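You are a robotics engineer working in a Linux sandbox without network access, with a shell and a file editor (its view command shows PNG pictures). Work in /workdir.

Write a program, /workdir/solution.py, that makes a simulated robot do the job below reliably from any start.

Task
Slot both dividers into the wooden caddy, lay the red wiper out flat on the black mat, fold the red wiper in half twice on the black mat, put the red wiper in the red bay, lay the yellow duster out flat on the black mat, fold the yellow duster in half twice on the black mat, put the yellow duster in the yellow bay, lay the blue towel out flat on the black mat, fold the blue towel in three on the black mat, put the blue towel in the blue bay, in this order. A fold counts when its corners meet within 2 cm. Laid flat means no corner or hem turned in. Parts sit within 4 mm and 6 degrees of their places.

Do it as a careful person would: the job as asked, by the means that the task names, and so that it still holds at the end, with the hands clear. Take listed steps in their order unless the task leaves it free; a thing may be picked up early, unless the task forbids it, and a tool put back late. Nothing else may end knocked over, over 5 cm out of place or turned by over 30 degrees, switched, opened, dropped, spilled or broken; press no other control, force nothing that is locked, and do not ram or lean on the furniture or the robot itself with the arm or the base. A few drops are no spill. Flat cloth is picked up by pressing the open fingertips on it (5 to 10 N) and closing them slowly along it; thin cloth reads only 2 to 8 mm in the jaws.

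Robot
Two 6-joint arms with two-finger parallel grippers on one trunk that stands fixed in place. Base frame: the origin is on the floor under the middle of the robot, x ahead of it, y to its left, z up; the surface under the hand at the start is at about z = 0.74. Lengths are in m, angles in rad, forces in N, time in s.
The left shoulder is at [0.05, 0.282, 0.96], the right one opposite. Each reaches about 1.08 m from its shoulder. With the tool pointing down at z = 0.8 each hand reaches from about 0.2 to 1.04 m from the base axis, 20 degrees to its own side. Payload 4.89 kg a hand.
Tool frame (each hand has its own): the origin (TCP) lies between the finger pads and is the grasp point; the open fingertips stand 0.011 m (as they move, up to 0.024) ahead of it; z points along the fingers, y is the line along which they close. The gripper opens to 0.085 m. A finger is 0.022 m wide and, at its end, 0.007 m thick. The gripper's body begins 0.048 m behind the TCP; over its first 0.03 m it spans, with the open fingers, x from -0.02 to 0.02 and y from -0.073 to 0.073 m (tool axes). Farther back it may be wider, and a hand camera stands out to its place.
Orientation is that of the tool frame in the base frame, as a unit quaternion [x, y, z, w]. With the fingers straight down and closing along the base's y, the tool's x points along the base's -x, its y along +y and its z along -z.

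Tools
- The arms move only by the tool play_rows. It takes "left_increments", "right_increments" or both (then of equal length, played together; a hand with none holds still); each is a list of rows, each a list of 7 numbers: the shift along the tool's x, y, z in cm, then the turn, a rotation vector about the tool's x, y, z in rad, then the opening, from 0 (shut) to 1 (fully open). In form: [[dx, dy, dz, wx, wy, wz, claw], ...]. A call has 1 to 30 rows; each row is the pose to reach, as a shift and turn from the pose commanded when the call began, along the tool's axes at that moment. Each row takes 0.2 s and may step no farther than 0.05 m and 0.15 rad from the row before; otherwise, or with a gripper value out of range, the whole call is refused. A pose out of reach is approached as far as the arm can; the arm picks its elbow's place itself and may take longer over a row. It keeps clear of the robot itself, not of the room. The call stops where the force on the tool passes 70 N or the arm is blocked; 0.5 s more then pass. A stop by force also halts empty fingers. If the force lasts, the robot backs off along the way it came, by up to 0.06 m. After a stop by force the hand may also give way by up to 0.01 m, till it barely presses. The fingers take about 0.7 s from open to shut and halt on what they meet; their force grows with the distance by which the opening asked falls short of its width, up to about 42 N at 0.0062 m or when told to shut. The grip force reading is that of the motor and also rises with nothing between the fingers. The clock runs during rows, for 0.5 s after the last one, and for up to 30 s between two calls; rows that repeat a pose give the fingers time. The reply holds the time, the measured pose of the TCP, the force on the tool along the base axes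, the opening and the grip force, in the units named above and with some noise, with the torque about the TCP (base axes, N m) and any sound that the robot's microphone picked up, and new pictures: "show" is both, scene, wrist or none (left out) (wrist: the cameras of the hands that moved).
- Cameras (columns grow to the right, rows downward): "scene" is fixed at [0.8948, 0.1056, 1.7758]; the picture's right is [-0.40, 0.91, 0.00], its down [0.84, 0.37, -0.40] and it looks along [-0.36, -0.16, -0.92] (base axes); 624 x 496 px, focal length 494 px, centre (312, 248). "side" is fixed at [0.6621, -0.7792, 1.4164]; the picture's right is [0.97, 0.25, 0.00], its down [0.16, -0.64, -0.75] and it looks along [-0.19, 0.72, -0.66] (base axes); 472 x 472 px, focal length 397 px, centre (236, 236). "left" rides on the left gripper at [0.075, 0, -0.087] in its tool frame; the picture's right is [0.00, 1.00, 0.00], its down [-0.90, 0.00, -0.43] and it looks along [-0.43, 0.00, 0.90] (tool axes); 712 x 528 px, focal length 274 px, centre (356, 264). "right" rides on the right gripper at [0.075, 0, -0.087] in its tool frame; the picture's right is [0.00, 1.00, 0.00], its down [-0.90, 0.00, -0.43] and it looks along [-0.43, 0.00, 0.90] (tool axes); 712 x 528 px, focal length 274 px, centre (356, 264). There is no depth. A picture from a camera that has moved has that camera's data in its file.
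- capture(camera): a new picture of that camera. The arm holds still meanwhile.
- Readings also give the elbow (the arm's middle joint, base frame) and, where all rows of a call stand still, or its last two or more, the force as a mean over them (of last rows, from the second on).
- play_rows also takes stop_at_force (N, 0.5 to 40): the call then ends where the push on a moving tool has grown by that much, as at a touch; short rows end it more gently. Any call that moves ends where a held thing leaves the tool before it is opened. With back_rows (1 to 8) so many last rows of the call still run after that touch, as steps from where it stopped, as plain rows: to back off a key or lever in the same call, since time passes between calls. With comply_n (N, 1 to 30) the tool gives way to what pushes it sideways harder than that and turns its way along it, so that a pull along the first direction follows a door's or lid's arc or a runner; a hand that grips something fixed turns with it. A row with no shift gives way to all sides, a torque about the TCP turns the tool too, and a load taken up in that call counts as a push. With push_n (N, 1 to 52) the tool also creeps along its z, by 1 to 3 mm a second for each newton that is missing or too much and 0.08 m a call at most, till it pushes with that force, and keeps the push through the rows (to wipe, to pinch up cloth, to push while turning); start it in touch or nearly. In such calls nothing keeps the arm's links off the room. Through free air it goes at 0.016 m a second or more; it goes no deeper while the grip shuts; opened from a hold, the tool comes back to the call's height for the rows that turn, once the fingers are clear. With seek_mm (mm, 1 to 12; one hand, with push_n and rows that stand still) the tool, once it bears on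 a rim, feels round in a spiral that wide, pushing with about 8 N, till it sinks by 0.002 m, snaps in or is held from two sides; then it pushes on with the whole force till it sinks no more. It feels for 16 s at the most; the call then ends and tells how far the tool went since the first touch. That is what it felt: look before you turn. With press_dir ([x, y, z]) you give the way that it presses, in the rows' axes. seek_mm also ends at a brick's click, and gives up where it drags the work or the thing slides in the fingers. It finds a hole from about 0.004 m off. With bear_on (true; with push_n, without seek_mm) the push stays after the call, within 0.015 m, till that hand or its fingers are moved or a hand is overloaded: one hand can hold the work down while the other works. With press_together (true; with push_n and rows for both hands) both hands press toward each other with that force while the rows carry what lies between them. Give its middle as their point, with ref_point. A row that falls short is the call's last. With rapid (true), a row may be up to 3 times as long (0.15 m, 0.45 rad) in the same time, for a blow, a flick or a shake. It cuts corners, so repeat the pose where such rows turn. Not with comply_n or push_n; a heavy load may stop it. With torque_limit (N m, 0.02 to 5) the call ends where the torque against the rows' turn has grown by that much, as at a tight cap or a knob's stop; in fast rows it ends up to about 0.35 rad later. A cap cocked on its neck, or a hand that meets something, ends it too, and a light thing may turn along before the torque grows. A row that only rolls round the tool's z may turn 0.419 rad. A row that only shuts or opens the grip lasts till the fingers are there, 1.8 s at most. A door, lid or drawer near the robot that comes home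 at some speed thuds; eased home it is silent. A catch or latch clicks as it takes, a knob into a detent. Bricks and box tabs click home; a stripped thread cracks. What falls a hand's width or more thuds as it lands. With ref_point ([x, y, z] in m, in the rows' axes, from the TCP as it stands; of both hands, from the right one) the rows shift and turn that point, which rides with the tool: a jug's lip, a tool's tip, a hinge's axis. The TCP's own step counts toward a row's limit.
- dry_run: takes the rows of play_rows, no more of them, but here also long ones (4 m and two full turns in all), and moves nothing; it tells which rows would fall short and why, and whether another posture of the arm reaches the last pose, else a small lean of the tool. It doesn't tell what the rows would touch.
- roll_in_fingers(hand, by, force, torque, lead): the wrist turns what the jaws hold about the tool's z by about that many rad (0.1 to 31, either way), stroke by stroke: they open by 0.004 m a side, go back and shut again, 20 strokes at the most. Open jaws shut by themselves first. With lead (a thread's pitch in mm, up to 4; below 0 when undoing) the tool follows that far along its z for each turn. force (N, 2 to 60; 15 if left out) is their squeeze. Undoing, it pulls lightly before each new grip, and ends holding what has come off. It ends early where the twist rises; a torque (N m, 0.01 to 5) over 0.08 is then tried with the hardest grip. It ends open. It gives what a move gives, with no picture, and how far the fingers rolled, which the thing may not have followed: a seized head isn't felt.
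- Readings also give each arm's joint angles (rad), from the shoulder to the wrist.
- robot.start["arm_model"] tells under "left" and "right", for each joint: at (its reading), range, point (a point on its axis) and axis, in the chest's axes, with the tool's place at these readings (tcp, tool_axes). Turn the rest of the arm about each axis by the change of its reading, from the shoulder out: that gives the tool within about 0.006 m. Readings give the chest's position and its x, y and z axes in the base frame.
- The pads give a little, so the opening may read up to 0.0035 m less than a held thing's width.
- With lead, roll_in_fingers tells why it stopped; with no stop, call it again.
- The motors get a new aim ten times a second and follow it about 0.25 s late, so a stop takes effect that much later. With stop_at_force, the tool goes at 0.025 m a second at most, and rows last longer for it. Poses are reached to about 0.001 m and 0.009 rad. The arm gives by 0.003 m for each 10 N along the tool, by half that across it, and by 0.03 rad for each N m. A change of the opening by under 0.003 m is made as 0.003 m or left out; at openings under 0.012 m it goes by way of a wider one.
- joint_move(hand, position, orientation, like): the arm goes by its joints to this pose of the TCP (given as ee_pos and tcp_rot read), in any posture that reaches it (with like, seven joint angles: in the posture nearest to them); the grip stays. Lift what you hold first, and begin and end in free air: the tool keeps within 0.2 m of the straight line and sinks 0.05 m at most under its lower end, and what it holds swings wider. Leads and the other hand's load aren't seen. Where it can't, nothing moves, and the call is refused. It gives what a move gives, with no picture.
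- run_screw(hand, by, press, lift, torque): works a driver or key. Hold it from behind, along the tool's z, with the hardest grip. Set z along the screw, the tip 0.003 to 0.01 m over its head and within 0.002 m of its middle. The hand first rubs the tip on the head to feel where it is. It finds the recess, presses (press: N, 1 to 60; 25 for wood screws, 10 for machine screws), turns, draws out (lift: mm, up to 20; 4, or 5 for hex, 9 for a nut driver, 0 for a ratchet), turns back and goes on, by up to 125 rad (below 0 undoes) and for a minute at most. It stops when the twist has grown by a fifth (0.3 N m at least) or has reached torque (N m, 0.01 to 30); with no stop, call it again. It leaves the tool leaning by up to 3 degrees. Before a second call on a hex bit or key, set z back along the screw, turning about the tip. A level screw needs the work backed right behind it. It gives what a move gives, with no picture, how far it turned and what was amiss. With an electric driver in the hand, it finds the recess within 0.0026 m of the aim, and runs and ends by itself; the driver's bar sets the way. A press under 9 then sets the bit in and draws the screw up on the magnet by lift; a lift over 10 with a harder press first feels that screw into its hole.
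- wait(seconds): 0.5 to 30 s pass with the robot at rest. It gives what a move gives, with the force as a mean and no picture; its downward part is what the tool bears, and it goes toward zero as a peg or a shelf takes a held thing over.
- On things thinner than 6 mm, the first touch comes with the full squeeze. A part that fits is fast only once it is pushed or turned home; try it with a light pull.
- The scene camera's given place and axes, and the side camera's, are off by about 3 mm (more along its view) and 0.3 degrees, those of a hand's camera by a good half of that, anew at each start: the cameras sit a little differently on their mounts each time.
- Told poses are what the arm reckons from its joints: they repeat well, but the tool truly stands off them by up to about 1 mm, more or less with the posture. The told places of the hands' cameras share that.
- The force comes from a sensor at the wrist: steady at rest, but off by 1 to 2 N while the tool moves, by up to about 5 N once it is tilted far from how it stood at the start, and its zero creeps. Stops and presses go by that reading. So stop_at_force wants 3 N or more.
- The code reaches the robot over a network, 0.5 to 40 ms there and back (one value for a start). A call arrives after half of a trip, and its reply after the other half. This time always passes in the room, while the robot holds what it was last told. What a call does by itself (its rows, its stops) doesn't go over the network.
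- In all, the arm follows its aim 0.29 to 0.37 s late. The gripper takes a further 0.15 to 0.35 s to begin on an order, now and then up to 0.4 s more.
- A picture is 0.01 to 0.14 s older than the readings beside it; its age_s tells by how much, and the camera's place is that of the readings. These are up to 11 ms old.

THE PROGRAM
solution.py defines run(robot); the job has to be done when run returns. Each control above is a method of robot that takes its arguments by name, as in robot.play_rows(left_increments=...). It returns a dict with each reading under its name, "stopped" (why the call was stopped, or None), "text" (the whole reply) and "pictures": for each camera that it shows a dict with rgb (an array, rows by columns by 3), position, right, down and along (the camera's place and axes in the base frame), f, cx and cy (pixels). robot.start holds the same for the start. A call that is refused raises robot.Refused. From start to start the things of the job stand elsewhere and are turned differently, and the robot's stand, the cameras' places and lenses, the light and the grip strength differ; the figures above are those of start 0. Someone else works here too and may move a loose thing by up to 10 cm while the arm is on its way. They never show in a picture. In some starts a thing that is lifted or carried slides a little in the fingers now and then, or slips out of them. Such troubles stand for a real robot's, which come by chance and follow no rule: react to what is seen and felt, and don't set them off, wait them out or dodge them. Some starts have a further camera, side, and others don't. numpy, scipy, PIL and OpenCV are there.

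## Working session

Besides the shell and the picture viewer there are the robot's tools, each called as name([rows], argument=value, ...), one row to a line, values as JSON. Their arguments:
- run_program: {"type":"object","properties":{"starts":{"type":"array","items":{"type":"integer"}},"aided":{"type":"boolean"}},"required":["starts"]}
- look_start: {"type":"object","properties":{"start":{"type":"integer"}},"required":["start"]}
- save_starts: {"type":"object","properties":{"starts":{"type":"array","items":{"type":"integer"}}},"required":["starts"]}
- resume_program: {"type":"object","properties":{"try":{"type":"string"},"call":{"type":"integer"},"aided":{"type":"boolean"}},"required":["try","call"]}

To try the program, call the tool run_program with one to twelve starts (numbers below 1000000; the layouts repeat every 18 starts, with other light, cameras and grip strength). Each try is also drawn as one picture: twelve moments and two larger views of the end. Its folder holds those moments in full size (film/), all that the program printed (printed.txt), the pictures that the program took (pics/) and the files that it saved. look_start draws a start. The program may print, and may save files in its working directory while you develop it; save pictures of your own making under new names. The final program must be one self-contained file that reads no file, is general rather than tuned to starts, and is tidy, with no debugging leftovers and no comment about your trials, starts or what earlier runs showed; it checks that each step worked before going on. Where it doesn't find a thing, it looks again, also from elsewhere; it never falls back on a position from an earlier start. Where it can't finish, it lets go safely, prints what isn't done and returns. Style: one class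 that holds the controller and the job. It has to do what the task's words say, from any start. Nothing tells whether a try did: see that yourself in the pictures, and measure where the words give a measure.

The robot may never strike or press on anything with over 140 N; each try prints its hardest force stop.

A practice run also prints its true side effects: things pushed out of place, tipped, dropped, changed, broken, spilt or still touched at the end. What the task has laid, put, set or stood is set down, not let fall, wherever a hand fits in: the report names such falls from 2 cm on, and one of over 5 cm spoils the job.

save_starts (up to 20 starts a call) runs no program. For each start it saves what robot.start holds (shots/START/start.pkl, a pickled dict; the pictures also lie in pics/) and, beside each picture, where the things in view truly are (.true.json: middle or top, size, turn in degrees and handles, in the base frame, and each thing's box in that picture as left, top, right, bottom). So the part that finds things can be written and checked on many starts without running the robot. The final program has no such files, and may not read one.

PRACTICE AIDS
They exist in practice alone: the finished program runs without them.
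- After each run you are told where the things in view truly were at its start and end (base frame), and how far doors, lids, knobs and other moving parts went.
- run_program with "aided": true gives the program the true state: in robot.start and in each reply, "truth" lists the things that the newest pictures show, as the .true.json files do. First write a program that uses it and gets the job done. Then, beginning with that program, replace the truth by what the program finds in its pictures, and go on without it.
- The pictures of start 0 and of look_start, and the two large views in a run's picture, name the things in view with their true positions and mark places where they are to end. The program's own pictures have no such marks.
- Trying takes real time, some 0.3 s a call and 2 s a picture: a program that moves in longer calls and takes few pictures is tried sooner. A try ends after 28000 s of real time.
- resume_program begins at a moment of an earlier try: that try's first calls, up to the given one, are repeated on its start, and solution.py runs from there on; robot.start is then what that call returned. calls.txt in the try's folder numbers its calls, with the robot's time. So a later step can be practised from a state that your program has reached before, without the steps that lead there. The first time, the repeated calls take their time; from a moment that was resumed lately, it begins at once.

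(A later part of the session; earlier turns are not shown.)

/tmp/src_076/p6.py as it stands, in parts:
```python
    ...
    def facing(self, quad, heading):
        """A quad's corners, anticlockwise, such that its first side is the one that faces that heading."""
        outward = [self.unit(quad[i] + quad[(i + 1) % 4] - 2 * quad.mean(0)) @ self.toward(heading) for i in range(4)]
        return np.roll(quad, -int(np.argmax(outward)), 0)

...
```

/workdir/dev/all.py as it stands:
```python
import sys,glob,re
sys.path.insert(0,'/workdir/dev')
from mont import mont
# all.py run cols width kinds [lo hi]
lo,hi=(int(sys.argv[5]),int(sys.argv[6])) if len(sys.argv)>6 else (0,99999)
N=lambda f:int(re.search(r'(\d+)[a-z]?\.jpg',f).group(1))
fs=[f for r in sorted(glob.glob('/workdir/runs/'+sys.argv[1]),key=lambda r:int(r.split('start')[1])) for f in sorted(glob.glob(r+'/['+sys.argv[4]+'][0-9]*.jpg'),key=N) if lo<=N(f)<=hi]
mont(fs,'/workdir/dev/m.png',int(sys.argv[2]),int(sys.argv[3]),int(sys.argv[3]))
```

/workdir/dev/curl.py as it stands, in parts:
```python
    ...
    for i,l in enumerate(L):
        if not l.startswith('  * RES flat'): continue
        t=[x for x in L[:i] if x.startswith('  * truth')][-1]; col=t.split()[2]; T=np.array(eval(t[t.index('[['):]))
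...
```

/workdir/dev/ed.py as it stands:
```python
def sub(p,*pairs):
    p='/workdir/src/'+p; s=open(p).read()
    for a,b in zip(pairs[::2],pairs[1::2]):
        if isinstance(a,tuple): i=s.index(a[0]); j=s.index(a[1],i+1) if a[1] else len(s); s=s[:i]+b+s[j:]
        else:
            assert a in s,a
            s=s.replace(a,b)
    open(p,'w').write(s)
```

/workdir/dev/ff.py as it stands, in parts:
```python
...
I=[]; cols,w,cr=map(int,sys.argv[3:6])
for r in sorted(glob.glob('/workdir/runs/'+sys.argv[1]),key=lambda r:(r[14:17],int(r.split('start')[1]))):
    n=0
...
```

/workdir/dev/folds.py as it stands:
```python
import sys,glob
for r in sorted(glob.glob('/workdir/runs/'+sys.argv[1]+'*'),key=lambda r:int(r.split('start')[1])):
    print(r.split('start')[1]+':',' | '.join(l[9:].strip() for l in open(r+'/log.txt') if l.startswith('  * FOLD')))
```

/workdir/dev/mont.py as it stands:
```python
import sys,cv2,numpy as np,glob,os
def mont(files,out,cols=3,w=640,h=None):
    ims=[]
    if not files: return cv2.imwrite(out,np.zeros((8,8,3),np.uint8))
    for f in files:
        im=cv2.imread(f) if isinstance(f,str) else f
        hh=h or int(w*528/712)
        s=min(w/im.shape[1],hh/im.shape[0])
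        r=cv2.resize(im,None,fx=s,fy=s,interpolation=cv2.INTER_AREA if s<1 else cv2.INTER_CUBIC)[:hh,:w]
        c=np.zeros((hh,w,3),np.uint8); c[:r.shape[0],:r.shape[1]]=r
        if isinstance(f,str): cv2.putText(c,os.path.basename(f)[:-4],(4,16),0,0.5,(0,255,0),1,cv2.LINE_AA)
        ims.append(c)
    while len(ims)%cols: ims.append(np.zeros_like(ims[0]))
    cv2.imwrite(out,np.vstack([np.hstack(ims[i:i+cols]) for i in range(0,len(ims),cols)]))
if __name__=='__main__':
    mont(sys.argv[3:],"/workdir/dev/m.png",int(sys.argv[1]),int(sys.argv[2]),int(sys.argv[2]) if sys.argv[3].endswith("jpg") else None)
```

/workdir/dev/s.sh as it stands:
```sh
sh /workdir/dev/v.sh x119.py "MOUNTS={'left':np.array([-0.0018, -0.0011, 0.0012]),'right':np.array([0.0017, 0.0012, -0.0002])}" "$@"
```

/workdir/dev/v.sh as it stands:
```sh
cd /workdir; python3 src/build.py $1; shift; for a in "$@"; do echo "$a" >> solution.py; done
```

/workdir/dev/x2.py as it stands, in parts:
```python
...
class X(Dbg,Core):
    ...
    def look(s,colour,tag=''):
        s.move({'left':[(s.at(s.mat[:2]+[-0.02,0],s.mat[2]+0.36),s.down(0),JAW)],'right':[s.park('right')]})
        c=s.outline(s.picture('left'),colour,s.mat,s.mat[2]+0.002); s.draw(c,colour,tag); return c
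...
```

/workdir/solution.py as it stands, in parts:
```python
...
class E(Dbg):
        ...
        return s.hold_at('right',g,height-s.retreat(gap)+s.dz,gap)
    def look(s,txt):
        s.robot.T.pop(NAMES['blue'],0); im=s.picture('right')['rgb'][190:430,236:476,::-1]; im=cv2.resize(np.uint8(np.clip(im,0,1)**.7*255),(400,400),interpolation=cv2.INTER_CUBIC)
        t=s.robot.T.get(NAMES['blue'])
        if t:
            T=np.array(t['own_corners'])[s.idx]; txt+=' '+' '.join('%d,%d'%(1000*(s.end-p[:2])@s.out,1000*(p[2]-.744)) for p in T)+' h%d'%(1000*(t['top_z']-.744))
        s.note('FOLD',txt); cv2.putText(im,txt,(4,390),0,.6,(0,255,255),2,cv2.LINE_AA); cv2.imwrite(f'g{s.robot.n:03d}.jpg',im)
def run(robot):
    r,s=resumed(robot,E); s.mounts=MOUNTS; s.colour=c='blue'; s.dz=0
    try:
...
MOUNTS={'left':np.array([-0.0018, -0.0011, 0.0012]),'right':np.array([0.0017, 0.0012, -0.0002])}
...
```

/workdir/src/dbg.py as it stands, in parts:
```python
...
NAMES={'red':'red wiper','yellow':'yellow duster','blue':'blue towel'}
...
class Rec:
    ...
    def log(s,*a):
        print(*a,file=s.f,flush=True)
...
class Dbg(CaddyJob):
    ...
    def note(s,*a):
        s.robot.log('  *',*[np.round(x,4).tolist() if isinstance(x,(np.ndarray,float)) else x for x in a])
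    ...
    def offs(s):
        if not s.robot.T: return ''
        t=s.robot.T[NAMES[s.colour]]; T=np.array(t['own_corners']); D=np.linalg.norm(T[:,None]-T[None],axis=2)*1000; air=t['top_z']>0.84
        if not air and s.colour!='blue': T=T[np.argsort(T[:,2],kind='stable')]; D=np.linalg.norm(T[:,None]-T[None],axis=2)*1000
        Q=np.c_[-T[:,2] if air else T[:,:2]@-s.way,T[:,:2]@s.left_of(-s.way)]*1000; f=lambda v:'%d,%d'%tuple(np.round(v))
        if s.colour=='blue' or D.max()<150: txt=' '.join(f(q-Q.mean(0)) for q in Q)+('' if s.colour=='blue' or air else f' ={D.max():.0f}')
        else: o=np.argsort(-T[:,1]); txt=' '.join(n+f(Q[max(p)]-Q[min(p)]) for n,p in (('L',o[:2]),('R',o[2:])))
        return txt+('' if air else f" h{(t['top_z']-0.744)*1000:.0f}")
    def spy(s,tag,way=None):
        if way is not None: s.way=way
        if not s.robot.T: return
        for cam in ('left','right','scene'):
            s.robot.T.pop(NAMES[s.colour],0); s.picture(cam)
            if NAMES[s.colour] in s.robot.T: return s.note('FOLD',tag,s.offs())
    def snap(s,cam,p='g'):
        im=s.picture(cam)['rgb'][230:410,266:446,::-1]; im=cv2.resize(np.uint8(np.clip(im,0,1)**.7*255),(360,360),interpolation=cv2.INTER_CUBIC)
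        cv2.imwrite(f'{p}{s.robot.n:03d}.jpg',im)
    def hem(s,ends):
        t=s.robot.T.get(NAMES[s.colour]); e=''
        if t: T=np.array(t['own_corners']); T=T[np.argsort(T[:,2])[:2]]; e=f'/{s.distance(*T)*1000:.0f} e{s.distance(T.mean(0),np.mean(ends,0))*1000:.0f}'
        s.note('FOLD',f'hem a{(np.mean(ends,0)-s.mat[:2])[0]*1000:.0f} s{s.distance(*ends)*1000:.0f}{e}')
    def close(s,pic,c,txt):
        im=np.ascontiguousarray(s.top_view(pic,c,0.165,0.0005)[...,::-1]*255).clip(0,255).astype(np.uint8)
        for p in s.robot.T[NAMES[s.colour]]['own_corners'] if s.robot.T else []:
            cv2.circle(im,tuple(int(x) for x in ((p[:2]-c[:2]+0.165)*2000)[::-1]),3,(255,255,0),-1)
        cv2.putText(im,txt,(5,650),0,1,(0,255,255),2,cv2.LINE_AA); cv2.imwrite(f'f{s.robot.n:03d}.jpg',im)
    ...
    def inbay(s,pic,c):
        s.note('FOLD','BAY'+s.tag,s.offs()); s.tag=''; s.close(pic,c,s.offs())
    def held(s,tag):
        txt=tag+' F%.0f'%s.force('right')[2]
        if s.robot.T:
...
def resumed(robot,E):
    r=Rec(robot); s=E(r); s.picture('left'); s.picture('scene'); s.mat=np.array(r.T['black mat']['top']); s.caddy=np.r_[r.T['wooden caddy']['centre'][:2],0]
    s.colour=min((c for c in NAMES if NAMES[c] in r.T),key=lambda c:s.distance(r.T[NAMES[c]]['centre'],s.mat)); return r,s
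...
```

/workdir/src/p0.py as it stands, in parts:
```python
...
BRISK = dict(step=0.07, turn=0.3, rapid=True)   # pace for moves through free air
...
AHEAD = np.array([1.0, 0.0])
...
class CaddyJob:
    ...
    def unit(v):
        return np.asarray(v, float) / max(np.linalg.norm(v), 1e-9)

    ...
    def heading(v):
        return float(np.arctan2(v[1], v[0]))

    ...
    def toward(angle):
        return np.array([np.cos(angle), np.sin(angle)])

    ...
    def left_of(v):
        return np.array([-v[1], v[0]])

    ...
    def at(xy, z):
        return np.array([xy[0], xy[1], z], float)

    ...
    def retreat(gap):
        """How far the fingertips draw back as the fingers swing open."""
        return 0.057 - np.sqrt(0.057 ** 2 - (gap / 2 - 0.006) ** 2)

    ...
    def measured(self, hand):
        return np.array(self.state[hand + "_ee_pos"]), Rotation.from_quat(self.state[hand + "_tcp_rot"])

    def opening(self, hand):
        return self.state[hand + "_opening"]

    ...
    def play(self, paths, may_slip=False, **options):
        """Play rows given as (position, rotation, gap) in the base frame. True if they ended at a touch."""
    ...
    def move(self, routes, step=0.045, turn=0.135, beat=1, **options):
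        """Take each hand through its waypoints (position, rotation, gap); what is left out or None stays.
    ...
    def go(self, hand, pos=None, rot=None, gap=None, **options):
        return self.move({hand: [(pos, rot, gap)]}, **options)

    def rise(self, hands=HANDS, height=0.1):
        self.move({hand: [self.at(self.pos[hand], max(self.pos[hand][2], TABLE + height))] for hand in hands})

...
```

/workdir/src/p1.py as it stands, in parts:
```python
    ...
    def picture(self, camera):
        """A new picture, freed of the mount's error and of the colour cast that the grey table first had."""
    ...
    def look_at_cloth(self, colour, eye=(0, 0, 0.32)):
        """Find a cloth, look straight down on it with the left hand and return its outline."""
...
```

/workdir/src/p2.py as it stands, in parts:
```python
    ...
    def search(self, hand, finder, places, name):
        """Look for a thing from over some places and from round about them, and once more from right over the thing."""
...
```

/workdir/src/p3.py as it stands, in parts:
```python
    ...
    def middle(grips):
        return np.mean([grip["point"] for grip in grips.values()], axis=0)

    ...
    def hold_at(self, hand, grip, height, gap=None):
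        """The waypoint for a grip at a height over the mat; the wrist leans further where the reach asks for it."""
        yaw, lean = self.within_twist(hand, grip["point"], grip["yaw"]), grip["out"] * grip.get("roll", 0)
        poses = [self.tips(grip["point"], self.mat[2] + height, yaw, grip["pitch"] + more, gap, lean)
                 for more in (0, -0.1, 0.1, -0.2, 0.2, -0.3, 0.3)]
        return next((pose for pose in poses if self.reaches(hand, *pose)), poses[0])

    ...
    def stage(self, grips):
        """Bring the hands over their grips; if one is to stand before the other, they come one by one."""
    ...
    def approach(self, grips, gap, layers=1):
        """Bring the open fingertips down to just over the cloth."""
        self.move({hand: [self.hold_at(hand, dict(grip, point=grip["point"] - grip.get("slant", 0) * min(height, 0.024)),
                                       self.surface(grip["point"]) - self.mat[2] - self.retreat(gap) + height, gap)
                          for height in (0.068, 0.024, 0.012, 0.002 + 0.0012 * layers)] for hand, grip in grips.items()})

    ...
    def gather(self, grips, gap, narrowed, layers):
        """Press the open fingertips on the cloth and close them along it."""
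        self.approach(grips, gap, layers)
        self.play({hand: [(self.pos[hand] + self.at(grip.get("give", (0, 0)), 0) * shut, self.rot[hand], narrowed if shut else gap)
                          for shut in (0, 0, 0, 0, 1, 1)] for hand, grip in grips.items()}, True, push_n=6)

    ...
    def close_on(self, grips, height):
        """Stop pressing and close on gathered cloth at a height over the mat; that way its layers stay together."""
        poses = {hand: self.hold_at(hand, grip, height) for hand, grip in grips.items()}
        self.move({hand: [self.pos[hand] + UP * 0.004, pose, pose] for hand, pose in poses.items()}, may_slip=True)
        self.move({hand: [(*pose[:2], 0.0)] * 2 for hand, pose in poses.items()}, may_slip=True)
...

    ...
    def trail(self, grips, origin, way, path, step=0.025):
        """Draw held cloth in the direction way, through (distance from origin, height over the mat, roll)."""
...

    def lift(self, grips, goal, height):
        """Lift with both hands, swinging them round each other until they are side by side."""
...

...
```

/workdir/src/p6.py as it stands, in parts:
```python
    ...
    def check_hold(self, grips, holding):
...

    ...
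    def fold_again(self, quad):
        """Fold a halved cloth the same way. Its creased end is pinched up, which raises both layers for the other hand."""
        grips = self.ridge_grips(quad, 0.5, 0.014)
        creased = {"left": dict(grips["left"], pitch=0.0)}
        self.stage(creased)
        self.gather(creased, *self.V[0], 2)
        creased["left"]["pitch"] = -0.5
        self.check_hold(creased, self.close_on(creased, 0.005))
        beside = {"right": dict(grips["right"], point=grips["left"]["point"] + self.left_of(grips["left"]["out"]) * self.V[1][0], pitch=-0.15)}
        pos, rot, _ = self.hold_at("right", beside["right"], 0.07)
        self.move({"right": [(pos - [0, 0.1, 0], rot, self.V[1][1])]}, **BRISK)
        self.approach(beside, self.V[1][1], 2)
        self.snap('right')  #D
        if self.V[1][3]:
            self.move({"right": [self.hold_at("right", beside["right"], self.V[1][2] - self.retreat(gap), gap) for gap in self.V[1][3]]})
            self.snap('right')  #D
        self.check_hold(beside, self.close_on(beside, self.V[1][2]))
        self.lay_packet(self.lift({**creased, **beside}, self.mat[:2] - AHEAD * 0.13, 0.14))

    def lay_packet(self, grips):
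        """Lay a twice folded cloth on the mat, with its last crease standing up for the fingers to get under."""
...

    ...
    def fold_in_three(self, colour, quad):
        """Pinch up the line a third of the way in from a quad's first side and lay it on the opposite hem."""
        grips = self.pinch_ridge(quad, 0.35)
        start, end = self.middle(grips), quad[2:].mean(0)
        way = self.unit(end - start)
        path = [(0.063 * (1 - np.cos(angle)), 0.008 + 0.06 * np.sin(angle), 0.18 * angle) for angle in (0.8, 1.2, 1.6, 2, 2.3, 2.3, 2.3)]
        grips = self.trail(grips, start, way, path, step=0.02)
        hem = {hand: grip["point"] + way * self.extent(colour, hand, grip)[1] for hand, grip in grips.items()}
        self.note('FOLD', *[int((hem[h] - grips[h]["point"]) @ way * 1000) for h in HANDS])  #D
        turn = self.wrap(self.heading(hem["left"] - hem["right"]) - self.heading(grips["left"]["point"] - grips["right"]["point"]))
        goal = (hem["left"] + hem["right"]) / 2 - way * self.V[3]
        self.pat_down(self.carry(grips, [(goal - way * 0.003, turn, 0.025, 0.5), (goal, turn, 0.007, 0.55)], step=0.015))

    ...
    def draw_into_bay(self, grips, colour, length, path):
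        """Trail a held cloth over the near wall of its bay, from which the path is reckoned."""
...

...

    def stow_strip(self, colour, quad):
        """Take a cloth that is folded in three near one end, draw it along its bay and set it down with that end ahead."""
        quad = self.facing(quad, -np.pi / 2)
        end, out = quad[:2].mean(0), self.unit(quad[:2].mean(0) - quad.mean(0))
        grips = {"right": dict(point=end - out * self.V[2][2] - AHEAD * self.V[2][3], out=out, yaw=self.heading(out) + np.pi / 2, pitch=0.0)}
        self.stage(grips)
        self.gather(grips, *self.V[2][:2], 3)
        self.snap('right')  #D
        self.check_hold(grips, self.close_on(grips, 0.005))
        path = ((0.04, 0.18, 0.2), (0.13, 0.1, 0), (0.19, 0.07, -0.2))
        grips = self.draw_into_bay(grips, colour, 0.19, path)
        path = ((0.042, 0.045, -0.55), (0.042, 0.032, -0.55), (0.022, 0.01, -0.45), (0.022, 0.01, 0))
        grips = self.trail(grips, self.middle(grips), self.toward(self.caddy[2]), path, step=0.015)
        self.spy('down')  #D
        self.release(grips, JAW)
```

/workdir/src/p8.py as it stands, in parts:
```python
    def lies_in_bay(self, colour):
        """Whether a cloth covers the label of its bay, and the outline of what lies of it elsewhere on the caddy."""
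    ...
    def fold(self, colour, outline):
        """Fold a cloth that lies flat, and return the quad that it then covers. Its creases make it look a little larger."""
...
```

View /workdir/dev/m.png

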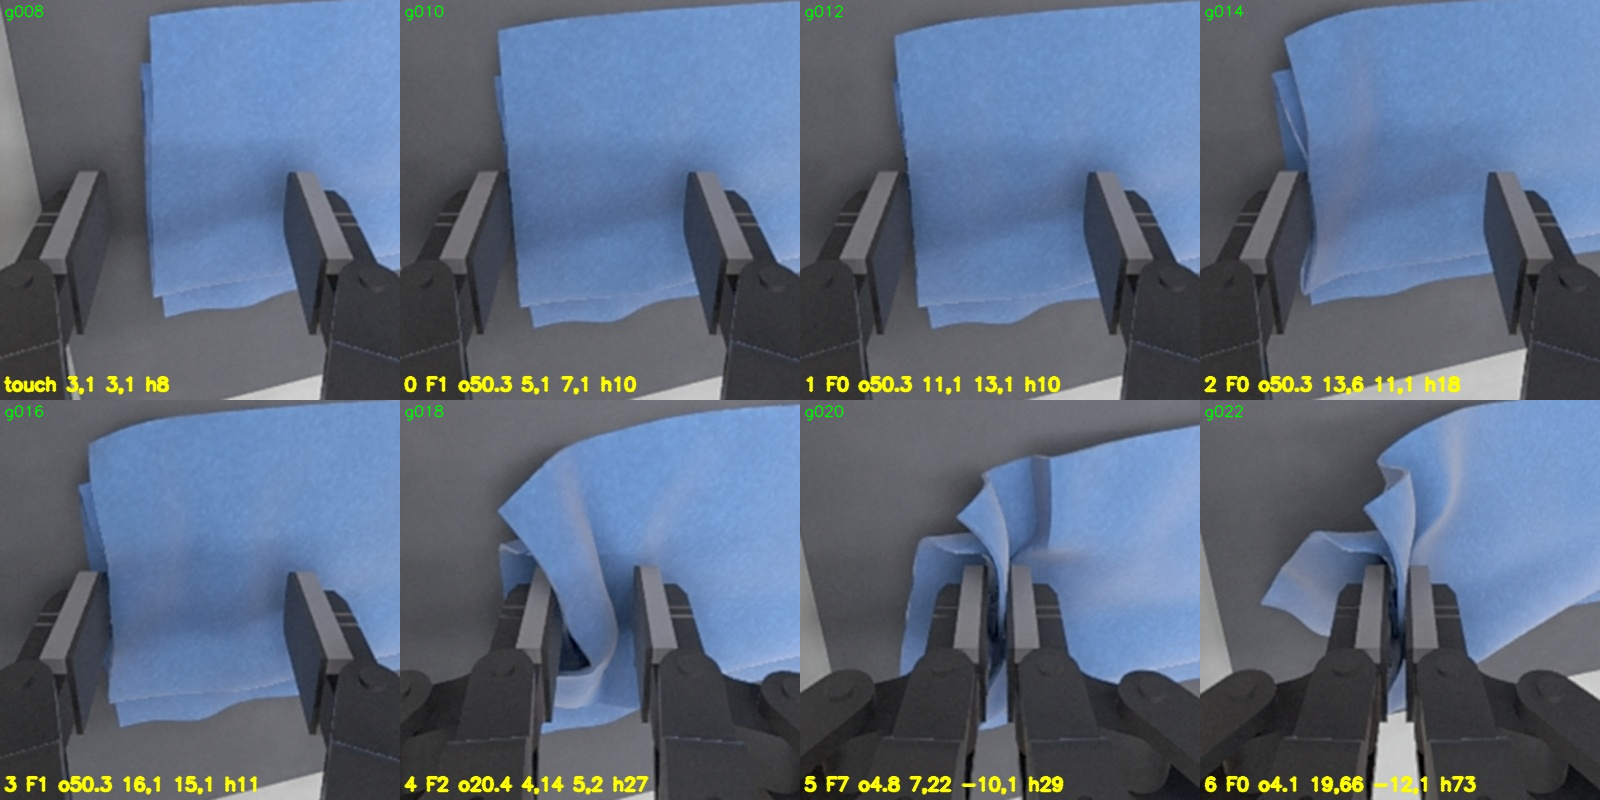

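```bash
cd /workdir
cat > /tmp/e.py <<'EOF'
import sys; sys.path.insert(0,'/workdir/dev')
from ed import sub
sub('p6.py',
"self.gather(creased, *self.V[0], 2)","self.gather(creased, 0.042, 0.014, 2)",
("        beside = {\"right\": dict(grips[\"right\"]", "        self.lay_packet(self.lift("),
'''        beside = dict(grips["right"], point=grips["left"]["point"] + self.left_of(grips["left"]["out"]) * 0.055, pitch=-0.15)
        pos, rot, _ = self.hold_at("right", beside, 0.07)
        self.move({"right": [(pos - [0, 0.1, 0], rot, 0.05)]}, **BRISK)
        self.approach({"right": beside}, 0.05, 2)
        self.move({"right": [self.hold_at("right", beside, 0.005 - self.retreat(gap), gap) for gap in (0.03, 0.014)]})
        self.snap('right')  #D
        self.check_hold({"right": beside}, self.close_on({"right": beside}, 0.005))
''',
"{**creased, **beside}", "dict(creased, right=beside)",
("    def stow_strip(", None),
'''    def stow_strip(self, colour, quad):
        """Take a cloth that is folded in three near one end, draw it along its bay and press the pinched ridge out again."""
        quad = self.facing(quad, -np.pi / 2)
        end, out = quad[:2].mean(0), self.unit(quad[:2].mean(0) - quad.mean(0))
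        grips = {"right": dict(point=end - out * self.V[0] + AHEAD * self.V[1], out=out, yaw=self.heading(out) + np.pi / 2, pitch=0.0)}
        self.stage(grips)
        self.gather(grips, *self.V[2], 3)
        self.look('gather')  #D
        self.check_hold(grips, self.close_on(grips, 0.005))
        self.look('held')  #D
        grips = self.draw_into_bay(grips, colour, 0.21, ((0.04, 0.2, 0.2), (0.15, 0.1, 0), (0.23, 0.05, -0.2)))
        path = ((0.015, 0.04, -0.55), (0.028, 0.025, -0.55), (0.02, 0.01, -0.45), (0.02, 0.008, 0))
        grips = self.trail(grips, self.middle(grips), self.toward(self.caddy[2]), path, step=0.015)
        self.spy('down')  #D
        self.look('down')  #D
        self.go("right", gap=self.V[3][0])
        self.look('open')  #D
        gaps = np.r_[[self.V[3][0]] * 5, np.linspace(*self.V[3], 9)]
        self.play({"right": [(self.pos["right"] + self.at(grips["right"]["out"] * (gap - gaps[0]) / 2, -self.retreat(gap)), self.rot["right"], ahead)
                             for gap, ahead in zip(gaps, [*gaps[1:], gaps[-1]])]}, push_n=6)
        self.look('wide')  #D
        self.rise(grips)
''',
"- way * self.V[3]\n", "- way * self.V[4]\n")
sub('dbg.py',"    def hem(s,ends):",'''    def look(s,txt):
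        s.robot.T.pop(NAMES['blue'],0); im=s.picture('right')['rgb'][190:430,236:476,::-1]; im=cv2.resize(np.uint8(np.clip(im,0,1)**.7*255),(400,400),interpolation=cv2.INTER_CUBIC)
        t=s.robot.T.get(NAMES['blue']); txt+=f' o{s.opening("right")*1000:.1f}'
        if t:
            T=np.array(t['own_corners']); p,r=s.measured('right'); T=T[np.argsort(np.linalg.norm(T-p,axis=1))[:2]]; Q=r.inv().apply(T-p)
            txt+=' '+' '.join('%d,%d'%(1000*Q[i,1],1000*(T[i,2]-.744)) for i in np.argsort(-Q[:,0]))+' h%d'%(1000*(t['top_z']-.744))
        cv2.putText(im,txt,(4,390),0,.6,(0,255,255),2,cv2.LINE_AA); cv2.imwrite(f'k{s.robot.n:03d}.jpg',im)
    def hem(s,ends):''',
"for p in s.robot.T[NAMES[s.colour]]['own_corners'] if s.robot.T else []:","for p in s.robot.T[NAMES[s.colour]]['own_corners'] if NAMES[s.colour] in s.robot.T else []:",
"        if not s.robot.T: return ''\n","        if NAMES[s.colour] not in s.robot.T: return ''\n",
"        s.note('FOLD','BAY'+s.tag,s.offs()); s.tag=''; s.close(pic,c,s.offs())\n","        s.note('FOLD','BAY'+s.tag,s.offs()); s.tag=''; s.close(pic,c,s.offs())\n        if s.colour=='blue': cv2.imwrite(f'k{s.robot.n:03d}.jpg',cv2.resize(cv2.imread(f'f{s.robot.n:03d}.jpg'),(400,400)))\n")
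EOF
python3 /tmp/e.py
cat > src/x119.py <<'EOF'
class E(Dbg):
    def folded(s,colour,size,slack): return Dbg.folded(s,colour,size,(.05,.05))
def run(robot):
    r,s=resumed(robot,E); s.mounts=MOUNTS; s.colour=c='blue'; s.V=V
    try:
        q=s.fold(c,s.look_at_cloth(c)) if FOLD else s.folded(c,np.array([.28,.1]),0)
        s.stow_strip(c,q); s.lies_in_bay(c)
    except Exception: r.log(traceback.format_exc())
FOLD=0
EOF
sh dev/s.sh "V=(.047,.005,(.054,.024),(.016,.068),.032)"
```

```text
(no output)
```

resume_program(try="119_start12", call=93, aided=true)

```text
start 12: the program ran to its end; ended at 197 s after 27 calls; force stops 0; side effects: none; picture: runs/121_start12/film.png
truly, at the start (base frame, m): long divider middle [0.894, -0.311, 0.772], turned -85.0 degrees; short divider middle [0.854, -0.314, 0.772], turned -85.0 degrees; red wiper middle [0.779, 0.057, 0.755], its own corners [[0.745, 0.157, 0.758], [0.713, 0.073, 0.744], [0.814, 0.018, 0.741], [0.806, 0.132, 0.758]], 29% lying open; black mat top [0.512, 0.025, 0.744], turned -90.0 degrees; red bay top [0.472, -0.255, 0.746], turned -90.0 degrees; yellow duster middle [0.934, 0.006, 0.755], its own corners [[0.964, 0.114, 0.741], [0.929, 0.026, 0.74], [0.859, -0.106, 0.741], [1.011, 0.005, 0.741]], 28% lying open; yellow bay top [0.662, -0.255, 0.746], turned -90.0 degrees; blue towel middle [0.756, 0.301, 0.759], its own corners [[0.778, 0.377, 0.741], [0.798, 0.293, 0.741], [0.74, 0.211, 0.741], [0.64, 0.267, 0.741]], 26% lying open; blue bay top [0.567, -0.41, 0.746], turned -90.0 degrees; wooden caddy middle [0.567, -0.325, 0.762], turned -90.0 degrees; divider rest middle [0.874, -0.313, 0.752], turned -85.0 degrees; short stitching lock middle [0.722, -0.64, 0.748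], turned -96.0 degrees; red scrap tray middle [0.727, 0.465, 0.756], turned -90.0 degrees
truly, at the end (base frame, m): long divider middle [0.894, -0.311, 0.772], turned -85.0 degrees; short divider middle [0.854, -0.314, 0.772], turned -85.0 degrees; red wiper middle [0.775, 0.056, 0.752], its own corners [[0.698, 0.147, 0.741], [0.716, 0.065, 0.741], [0.812, 0.014, 0.741], [0.808, 0.132, 0.759]], 32% lying open; black mat top [0.512, 0.025, 0.744], turned -90.0 degrees; red bay top [0.472, -0.255, 0.746], turned -90.0 degrees; yellow duster middle [0.934, 0.006, 0.755], its own corners [[0.964, 0.114, 0.741], [0.929, 0.026, 0.74], [0.859, -0.106, 0.741], [1.011, 0.005, 0.741]], 28% lying open; yellow bay top [0.662, -0.255, 0.746], turned -90.0 degrees; blue towel middle [0.586, -0.416, 0.751], its own corners [[0.695, -0.37, 0.747], [0.718, -0.46, 0.747], [0.452, -0.423, 0.751], [0.44, -0.472, 0.751]], 39% lying open; blue bay top [0.567, -0.41, 0.746], turned -90.0 degrees; wooden caddy middle [0.567, -0.325, 0.762], turned -90.0 degrees; red scrap tray middle [0.727, 0.465, 0.756], turned -90.0 degrees; blue impeller middle [0.677, 0.59, 0.758], turned -78.0 degrees; short stitching lock middle [0.722, -0.64, 0.748], turned -96.0 degrees; long stitching lock middle [0.722, -0.69, 0.748], turned -90.0 degrees; cracked impeller middle [0.787, 0.59, 0.758], turned -90.0 degrees; medium stitching lock middle [0.722, -0.74, 0.748], turned -84.0 degrees
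```

```bash
cd /workdir; python3 dev/folds.py 121; tail -18 runs/121*/log.txt | grep -v capture | cut -c1-160; python3 dev/all.py '121*' 3 400 k
```

```text
12: Q282/104/279/103 a5 -48,138 53,136 49,-138 -53,-136 h8 | air -64,-48 -109,14 75,10 99,24 | down -124,-58 -102,28 108,-12 118,42 h46 | BAY o10.7 -119,-61 -142,29 124,-8 136,41 h29
#13 171.7  | R [0.5778,0.1054,1.0411] F[0.6,0.0,-0.3] o10.7
#14 177.3  | R [0.3431,-0.4089,1.0044] F[0.4,0.8,0.0] o4.1
  * FOLD air -64,-48 -109,14 75,10 99,24
#16 181.0  | R [0.608,-0.4099,0.819] F[0.4,-0.2,-0.2] o3.7
#17 184.5  | R [0.6339,-0.4097,0.7815] F[1.8,0.1,10.0] o4.1
  * FOLD down -124,-58 -102,28 108,-12 118,42 h46
#20 186.9  | R [0.6345,-0.4091,0.7834] F[0.3,-0.1,0.1] o16.3
#22 190.8 {'push_n': 6} | R [0.6602,-0.4095,0.7654] F[-2.2,-0.7,6.0] o68.8 T[0.05, -0.02, -0.01]
#24 191.9  | R [0.6598,-0.4094,0.8376] F[0.4,-0.1,0.0] o68.1
#25 193.7 {'rapid': True} | L [0.5434,0.4051,1.0131] F[0.1,0.4,0.2] o85.1
#26 197.1 {'rapid': True} | R [0.5671,-0.4692,1.0402] F[0.6,-0.2,0.4] o84.7
  * FOLD BAY o10.7 -119,-61 -142,29 124,-8 136,41 h29
```

View /workdir/dev/m.png

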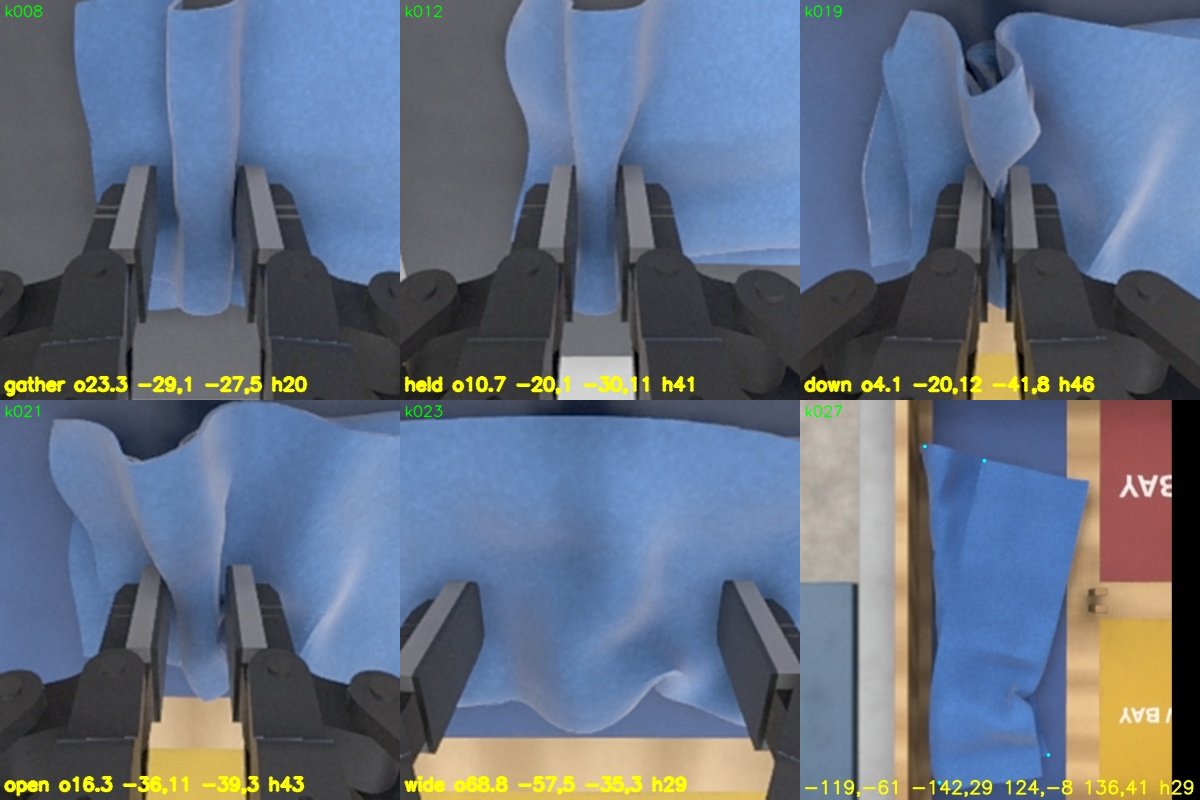

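```bash
cd /workdir; sh dev/s.sh "V=(.0445,.0,(.063,.023),(.016,.068),.032)"
```

```text
(no output)
```

resume_program(try="119_start12", call=93, aided=true)

```text
start 12: the program ran to its end; ended at 195 s after 27 calls; force stops 0; side effects: none; picture: runs/122_start12/film.png
truly, at the start (base frame, m): long divider middle [0.894, -0.311, 0.772], turned -85.0 degrees; short divider middle [0.854, -0.314, 0.772], turned -85.0 degrees; red wiper middle [0.779, 0.057, 0.755], its own corners [[0.745, 0.157, 0.758], [0.713, 0.073, 0.744], [0.814, 0.018, 0.741], [0.806, 0.132, 0.758]], 29% lying open; black mat top [0.512, 0.025, 0.744], turned -90.0 degrees; red bay top [0.472, -0.255, 0.746], turned -90.0 degrees; yellow duster middle [0.934, 0.006, 0.755], its own corners [[0.964, 0.114, 0.741], [0.929, 0.026, 0.74], [0.859, -0.106, 0.741], [1.011, 0.005, 0.741]], 28% lying open; yellow bay top [0.662, -0.255, 0.746], turned -90.0 degrees; blue towel middle [0.756, 0.301, 0.759], its own corners [[0.778, 0.377, 0.741], [0.798, 0.293, 0.741], [0.74, 0.211, 0.741], [0.64, 0.267, 0.741]], 26% lying open; blue bay top [0.567, -0.41, 0.746], turned -90.0 degrees; wooden caddy middle [0.567, -0.325, 0.762], turned -90.0 degrees; divider rest middle [0.874, -0.313, 0.752], turned -85.0 degrees; short stitching lock middle [0.722, -0.64, 0.748], turned -96.0 degrees; red scrap tray middle [0.727, 0.465, 0.756], turned -90.0 degrees
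truly, at the end (base frame, m): long divider middle [0.894, -0.311, 0.772], turned -85.0 degrees; short divider middle [0.854, -0.314, 0.772], turned -85.0 degrees; red wiper middle [0.775, 0.056, 0.752], its own corners [[0.698, 0.147, 0.741], [0.716, 0.065, 0.741], [0.812, 0.014, 0.741], [0.808, 0.132, 0.759]], 32% lying open; black mat top [0.512, 0.025, 0.744], turned -90.0 degrees; red bay top [0.472, -0.255, 0.746], turned -90.0 degrees; yellow duster middle [0.934, 0.006, 0.755], its own corners [[0.964, 0.114, 0.741], [0.929, 0.026, 0.74], [0.859, -0.106, 0.741], [1.011, 0.005, 0.741]], 28% lying open; yellow bay top [0.662, -0.255, 0.746], turned -90.0 degrees; blue towel middle [0.571, -0.412, 0.75], its own corners [[0.69, -0.359, 0.748], [0.702, -0.457, 0.747], [0.431, -0.452, 0.748], [0.444, -0.35, 0.747]], 39% lying open; blue bay top [0.567, -0.41, 0.746], turned -90.0 degrees; wooden caddy middle [0.567, -0.325, 0.762], turned -90.0 degrees; red scrap tray middle [0.727, 0.465, 0.756], turned -90.0 degrees; blue impeller middle [0.677, 0.59, 0.758], turned -78.0 degrees; short stitching lock middle [0.722, -0.64, 0.748], turned -96.0 degrees; long stitching lock middle [0.722, -0.69, 0.748], turned -90.0 degrees; cracked impeller middle [0.787, 0.59, 0.758], turned -90.0 degrees; medium stitching lock middle [0.722, -0.74, 0.748], turned -84.0 degrees
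```

```bash
cd /workdir; sh dev/s.sh "V=(.0585,.0,(.069,.029),(.016,.068),.032)"
```

```text
(no output)
```

resume_program(try="119_start12", call=93, aided=true)

```text
start 12: the program ran to its end; ended at 196 s after 28 calls; force stops 0; side effects: none; picture: runs/123_start12/film.png
truly, at the start (base frame, m): long divider middle [0.894, -0.311, 0.772], turned -85.0 degrees; short divider middle [0.854, -0.314, 0.772], turned -85.0 degrees; red wiper middle [0.779, 0.057, 0.755], its own corners [[0.745, 0.157, 0.758], [0.713, 0.073, 0.744], [0.814, 0.018, 0.741], [0.806, 0.132, 0.758]], 29% lying open; black mat top [0.512, 0.025, 0.744], turned -90.0 degrees; red bay top [0.472, -0.255, 0.746], turned -90.0 degrees; yellow duster middle [0.934, 0.006, 0.755], its own corners [[0.964, 0.114, 0.741], [0.929, 0.026, 0.74], [0.859, -0.106, 0.741], [1.011, 0.005, 0.741]], 28% lying open; yellow bay top [0.662, -0.255, 0.746], turned -90.0 degrees; blue towel middle [0.756, 0.301, 0.759], its own corners [[0.778, 0.377, 0.741], [0.798, 0.293, 0.741], [0.74, 0.211, 0.741], [0.64, 0.267, 0.741]], 26% lying open; blue bay top [0.567, -0.41, 0.746], turned -90.0 degrees; wooden caddy middle [0.567, -0.325, 0.762], turned -90.0 degrees; divider rest middle [0.874, -0.313, 0.752], turned -85.0 degrees; short stitching lock middle [0.722, -0.64, 0.748], turned -96.0 degrees; red scrap tray middle [0.727, 0.465, 0.756], turned -90.0 degrees
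truly, at the end (base frame, m): long divider middle [0.894, -0.311, 0.772], turned -85.0 degrees; short divider middle [0.854, -0.314, 0.772], turned -85.0 degrees; red wiper middle [0.775, 0.056, 0.752], its own corners [[0.698, 0.147, 0.741], [0.716, 0.065, 0.741], [0.812, 0.014, 0.741], [0.808, 0.132, 0.759]], 32% lying open; black mat top [0.512, 0.025, 0.744], turned -90.0 degrees; red bay top [0.472, -0.255, 0.746], turned -90.0 degrees; yellow duster middle [0.934, 0.006, 0.755], its own corners [[0.964, 0.114, 0.741], [0.929, 0.026, 0.74], [0.859, -0.106, 0.741], [1.011, 0.005, 0.741]], 28% lying open; yellow bay top [0.662, -0.255, 0.746], turned -90.0 degrees; blue towel middle [0.581, -0.412, 0.749], its own corners [[0.711, -0.353, 0.747], [0.717, -0.454, 0.747], [0.445, -0.467, 0.748], [0.443, -0.365, 0.747]], 41% lying open; blue bay top [0.567, -0.41, 0.746], turned -90.0 degrees; wooden caddy middle [0.567, -0.325, 0.762], turned -90.0 degrees; red scrap tray middle [0.727, 0.465, 0.756], turned -90.0 degrees; blue impeller middle [0.677, 0.59, 0.758], turned -78.0 degrees; short stitching lock middle [0.722, -0.64, 0.748], turned -96.0 degrees; long stitching lock middle [0.722, -0.69, 0.748], turned -90.0 degrees; cracked impeller middle [0.787, 0.59, 0.758], turned -90.0 degrees; medium stitching lock middle [0.722, -0.74, 0.748], turned -84.0 degrees
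```

```bash
cd /workdir; python3 dev/folds.py 122; python3 dev/folds.py 123; python3 dev/all.py '12[23]*' 6 320 k
```

```text
12: Q281/104/280/103 a5 -48,138 53,136 49,-138 -53,-136 h8 | air -103,-51 -95,47 96,43 103,-39 | down -106,-47 -102,49 108,50 102,-53 h37 | BAY o5.2 -123,-46 -135,52 136,48 123,-54 h20
12: Q282/104/279/103 a5 -48,138 53,136 49,-138 -53,-136 h8 | air -81,-48 -81,44 80,47 81,-42 | down -110,-51 -113,37 112,59 111,-44 h34 | BAY o4.4 -132,-57 -138,44 134,57 136,-45 h17
```

View /workdir/dev/m.png

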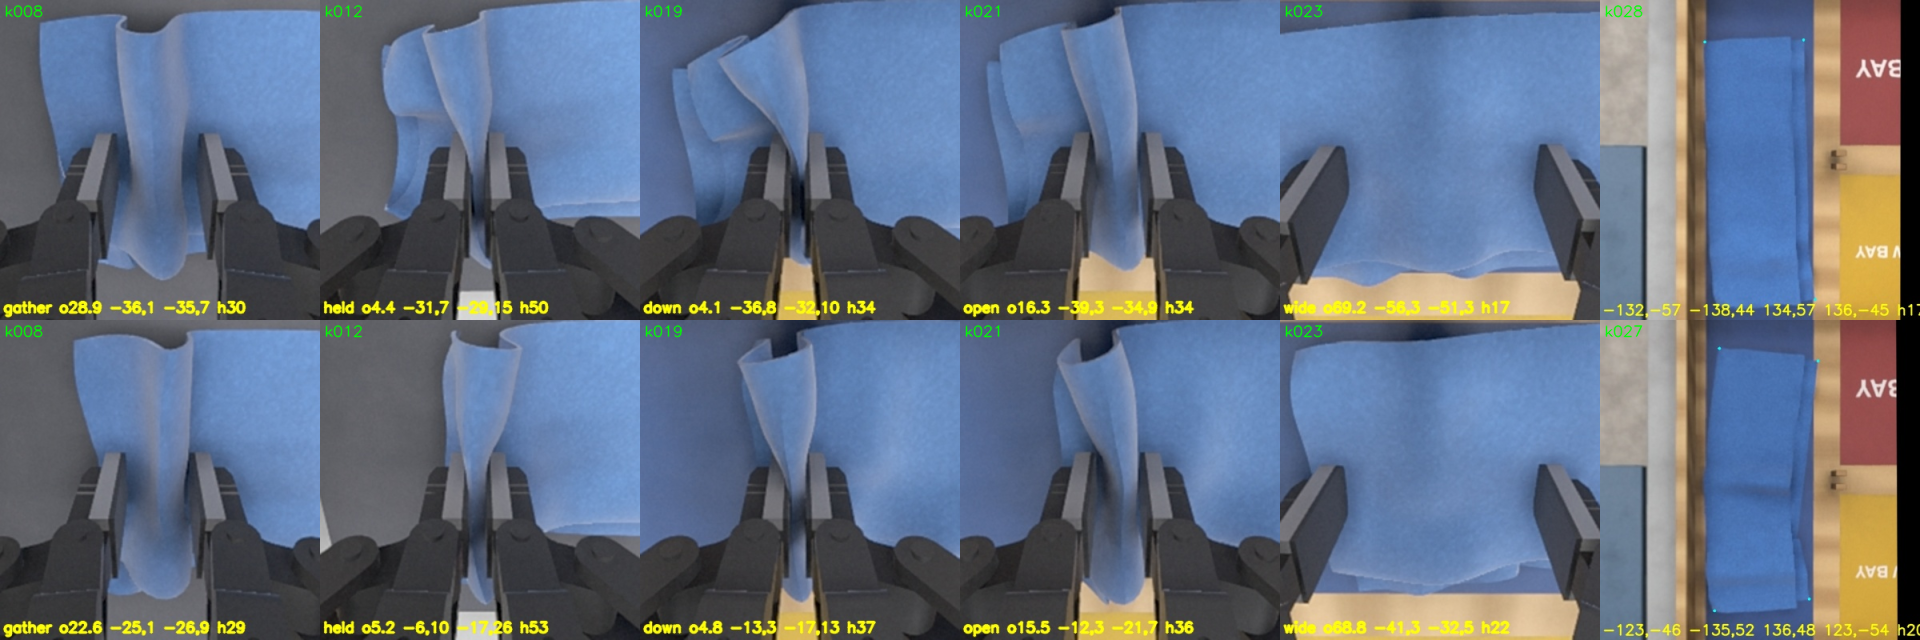

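```bash
cd /workdir
cat > dev/fl.py <<'EOF'
import glob,re,sys,pickle,cv2,numpy as np
sys.path.insert(0,'/workdir/dev'); from geo import *
I=[]
for r in sorted(glob.glob('/workdir/runs/'+sys.argv[1]),key=lambda r:(r[14:17],int(r.split('start')[1]))):
    pend=None
    for l in open(r+'/log.txt').read().split('\n'):
        m=re.match(r"#(\d+) .*capture\{'camera': '(\w+)'",l)
        if m: cap=m.groups()
        if l.startswith('  * truth'): tr=l.split(None,5)
        if l.startswith('  * FLAT'): fl=l[9:]
        if l.startswith('  * RES flat') and tr[2]!='blue': pend=(cap,tr,fl)
        if pend and re.match(r'  \* FOLD Q2',l):
            (n,c),t,f=pend; pend=None; T=np.array(eval(t[5])); o=re.search(r'L\S+ R\S+ h\d+',l)
            print(r[14:],n,t[2][0],f.replace(' ',''),'top',int(float(t[4])*1000-744),np.int32(T[:,2]*1000-743.5),o and o[0])
EOF
python3 dev/fl.py '11[679]_*'
```

```text
116_start0 102 r [6,1,5,5,4,8][1,2,3,3]3 top 9 [2 5 2 6] L0,3 R1,0 h10
116_start0 362 y [10,5,7,8,13,8][3,2,4,2]4 top 7 [4 1 1 1] L-1,4 R-1,3 h9
116_start3 203 r [5,10,6,4,8,10][2,2,3,3]4 top 9 [2 9 1 1] L0,3 R0,-6 h12
116_start3 390 y [1,10,7,5,6,11][4,3,1,2]2 top 7 [1 1 1 1] L3,1 R2,-7 h10
116_start5 178 r [3,4,3,3,5,4][2,1,4,1]2 top 6 [3 2 6 1] L-1,3 R1,1 h8
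116_start7 96 r [0,4,3,1,4,2][1,0,4,2]5 top 9 [7 8 1 1] L1,3 R4,-1 h11
116_start9 102 r [3,10,2,1,8,4][1,2,5,2]4 top 13 [ 2 13  1  2] L-8,2 R-57,-33 h16
116_start9 253 y [2,2,3,4,4,4][5,1,2,0]3 top 5 [1 2 3 1] L3,0 R-2,-1 h8
116_start10 142 r [2,5,4,5,7,5][2,3,1,2]2 top 7 [1 1 1 1] L1,0 R2,1 h8
116_start10 346 y [5,6,6,1,10,3][2,4,2,1]3 top 7 [2 4 1 1] L3,8 R1,-1 h9
116_start12 108 r [5,3,3,3,7,3][1,4,1,3]2 top 6 [1 1 1 1] L3,-2 R3,0 h8
116_start12 230 y [2,5,6,5,8,5][2,0,2,2]3 top 7 [1 1 2 1] L-1,0 R7,-2 h11
116_start14 80 r [0,2,4,0,4,0][0,1,2,1]2 top 6 [1 1 5 1] L3,6 R0,0 h8
116_start14 202 y [6,9,5,3,10,6][1,7,5,0]5 top 8 [1 3 1 1] L-3,1 R5,1 h12
116_start15 100 r [4,3,3,3,8,2][1,3,0,3]3 top 9 [1 1 1 1] L2,3 R0,2 h12
116_start15 261 y [5,10,5,3,7,10][4,1,2,2]4 top 7 [1 1 1 3] L-1,-1 R-3,4 h8
116_start16 132 r [2,3,5,4,8,3][4,4,3,1]2 top 8 [1 2 1 1] L3,5 R0,0 h11
116_start16 353 y [2,8,4,5,5,9][3,1,0,5]4 top 8 [1 1 2 1] L1,0 R-4,-1 h10
117_start0 237 y [4,4,5,4,7,5][2,5,1,1]4 top 6 [1 1 1 1] L-15,-10 R1,3 h14
117_start1 89 y [2,1,0,1,0,4][1,4,0,0]2 top 7 [1 1 3 1] L3,-2 R0,-1 h8
117_start2 330 r [4,4,4,3,1,9][1,0,3,4]3 top 17 [ 9 17  3  1] L0,1 R-4,-14 h19
117_start7 134 y [5,3,2,2,5,4][4,0,4,3]2 top 16 [ 1  2 16  2] L1,1 R0,0 h15
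117_start7 326 y [3,4,4,4,6,6][3,5,2,1]3 top 6 [1 1 1 1] L-3,-4 R-9,-1 h15
117_start13 81 y [5,4,5,3,5,6][3,2,2,5]3 top 6 [1 1 3 1] L1,-2 R2,-4 h8
117_start13 327 r [1,9,5,5,9,5][1,4,3,3]4 top 8 [1 3 1 3] L1,4 R2,0 h12
117_start14 276 r [5,4,2,3,8,3][1,3,3,0]2 top 7 [1 1 2 1] L4,3 R3,1 h11
117_start17 197 r [4,4,6,5,6,8][2,4,4,0]3 top 8 [1 1 2 1] L-3,-1 R1,-2 h9
119_start0 327 y [5,10,8,6,9,11][4,4,7,2]5 top 16 [ 1  1  1 16] L-1,8 R-4,1 h16
119_start1 257 y [1,3,4,3,3,5][2,2,2,1]3 top 5 [1 1 1 4] L0,1 R0,-1 h8
119_start3 356 y [5,6,9,7,11,8][6,3,7,1]5 top 9 [1 1 1 1] L-2,5 R1,-2 h10
119_start5 106 r [4,1,1,4,3,5][3,2,0,3]3 top 7 [2 1 1 5] L2,2 R2,1 h8
119_start7 74 y [3,2,2,2,5,2][0,4,2,0]2 top 7 [1 1 1 1] L3,3 R0,1 h8
119_start10 85 y [4,1,4,4,5,5][5,0,1,2]3 top 8 [5 1 3 3] L2,3 R2,0 h9
119_start10 332 r [4,3,2,2,3,5][3,2,2,0]2 top 6 [3 1 1 1] L3,1 R3,-1 h8
119_start11 94 r [3,8,1,2,6,4][1,1,4,1]3 top 11 [1 4 1 1] L1,0 R1,1 h9
119_start12 163 y [7,9,4,2,9,7][0,5,4,0]4 top 5 [1 5 1 1] L0,1 R-2,5 h8
119_start12 341 r [10,4,4,4,9,7][8,3,1,3]5 top 11 [4 8 1 1] L0,-3 R12,10 h10
119_start13 98 y [4,6,3,3,3,9][0,5,3,0]2 top 5 [1 1 1 1] L1,-3 R0,0 h8
119_start13 350 r [4,3,2,3,4,5][0,4,3,1]3 top 6 [1 1 1 1] L0,0 R2,0 h9
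119_start15 185 y [5,9,3,2,2,11][1,3,2,0]4 top 7 [1 3 1 2] L-2,-3 R4,-3 h9
119_start17 217 r [3,9,6,2,6,9][0,3,7,1]4 top 13 [ 1  7  1 13] L-4,8 R1,-2 h19
```

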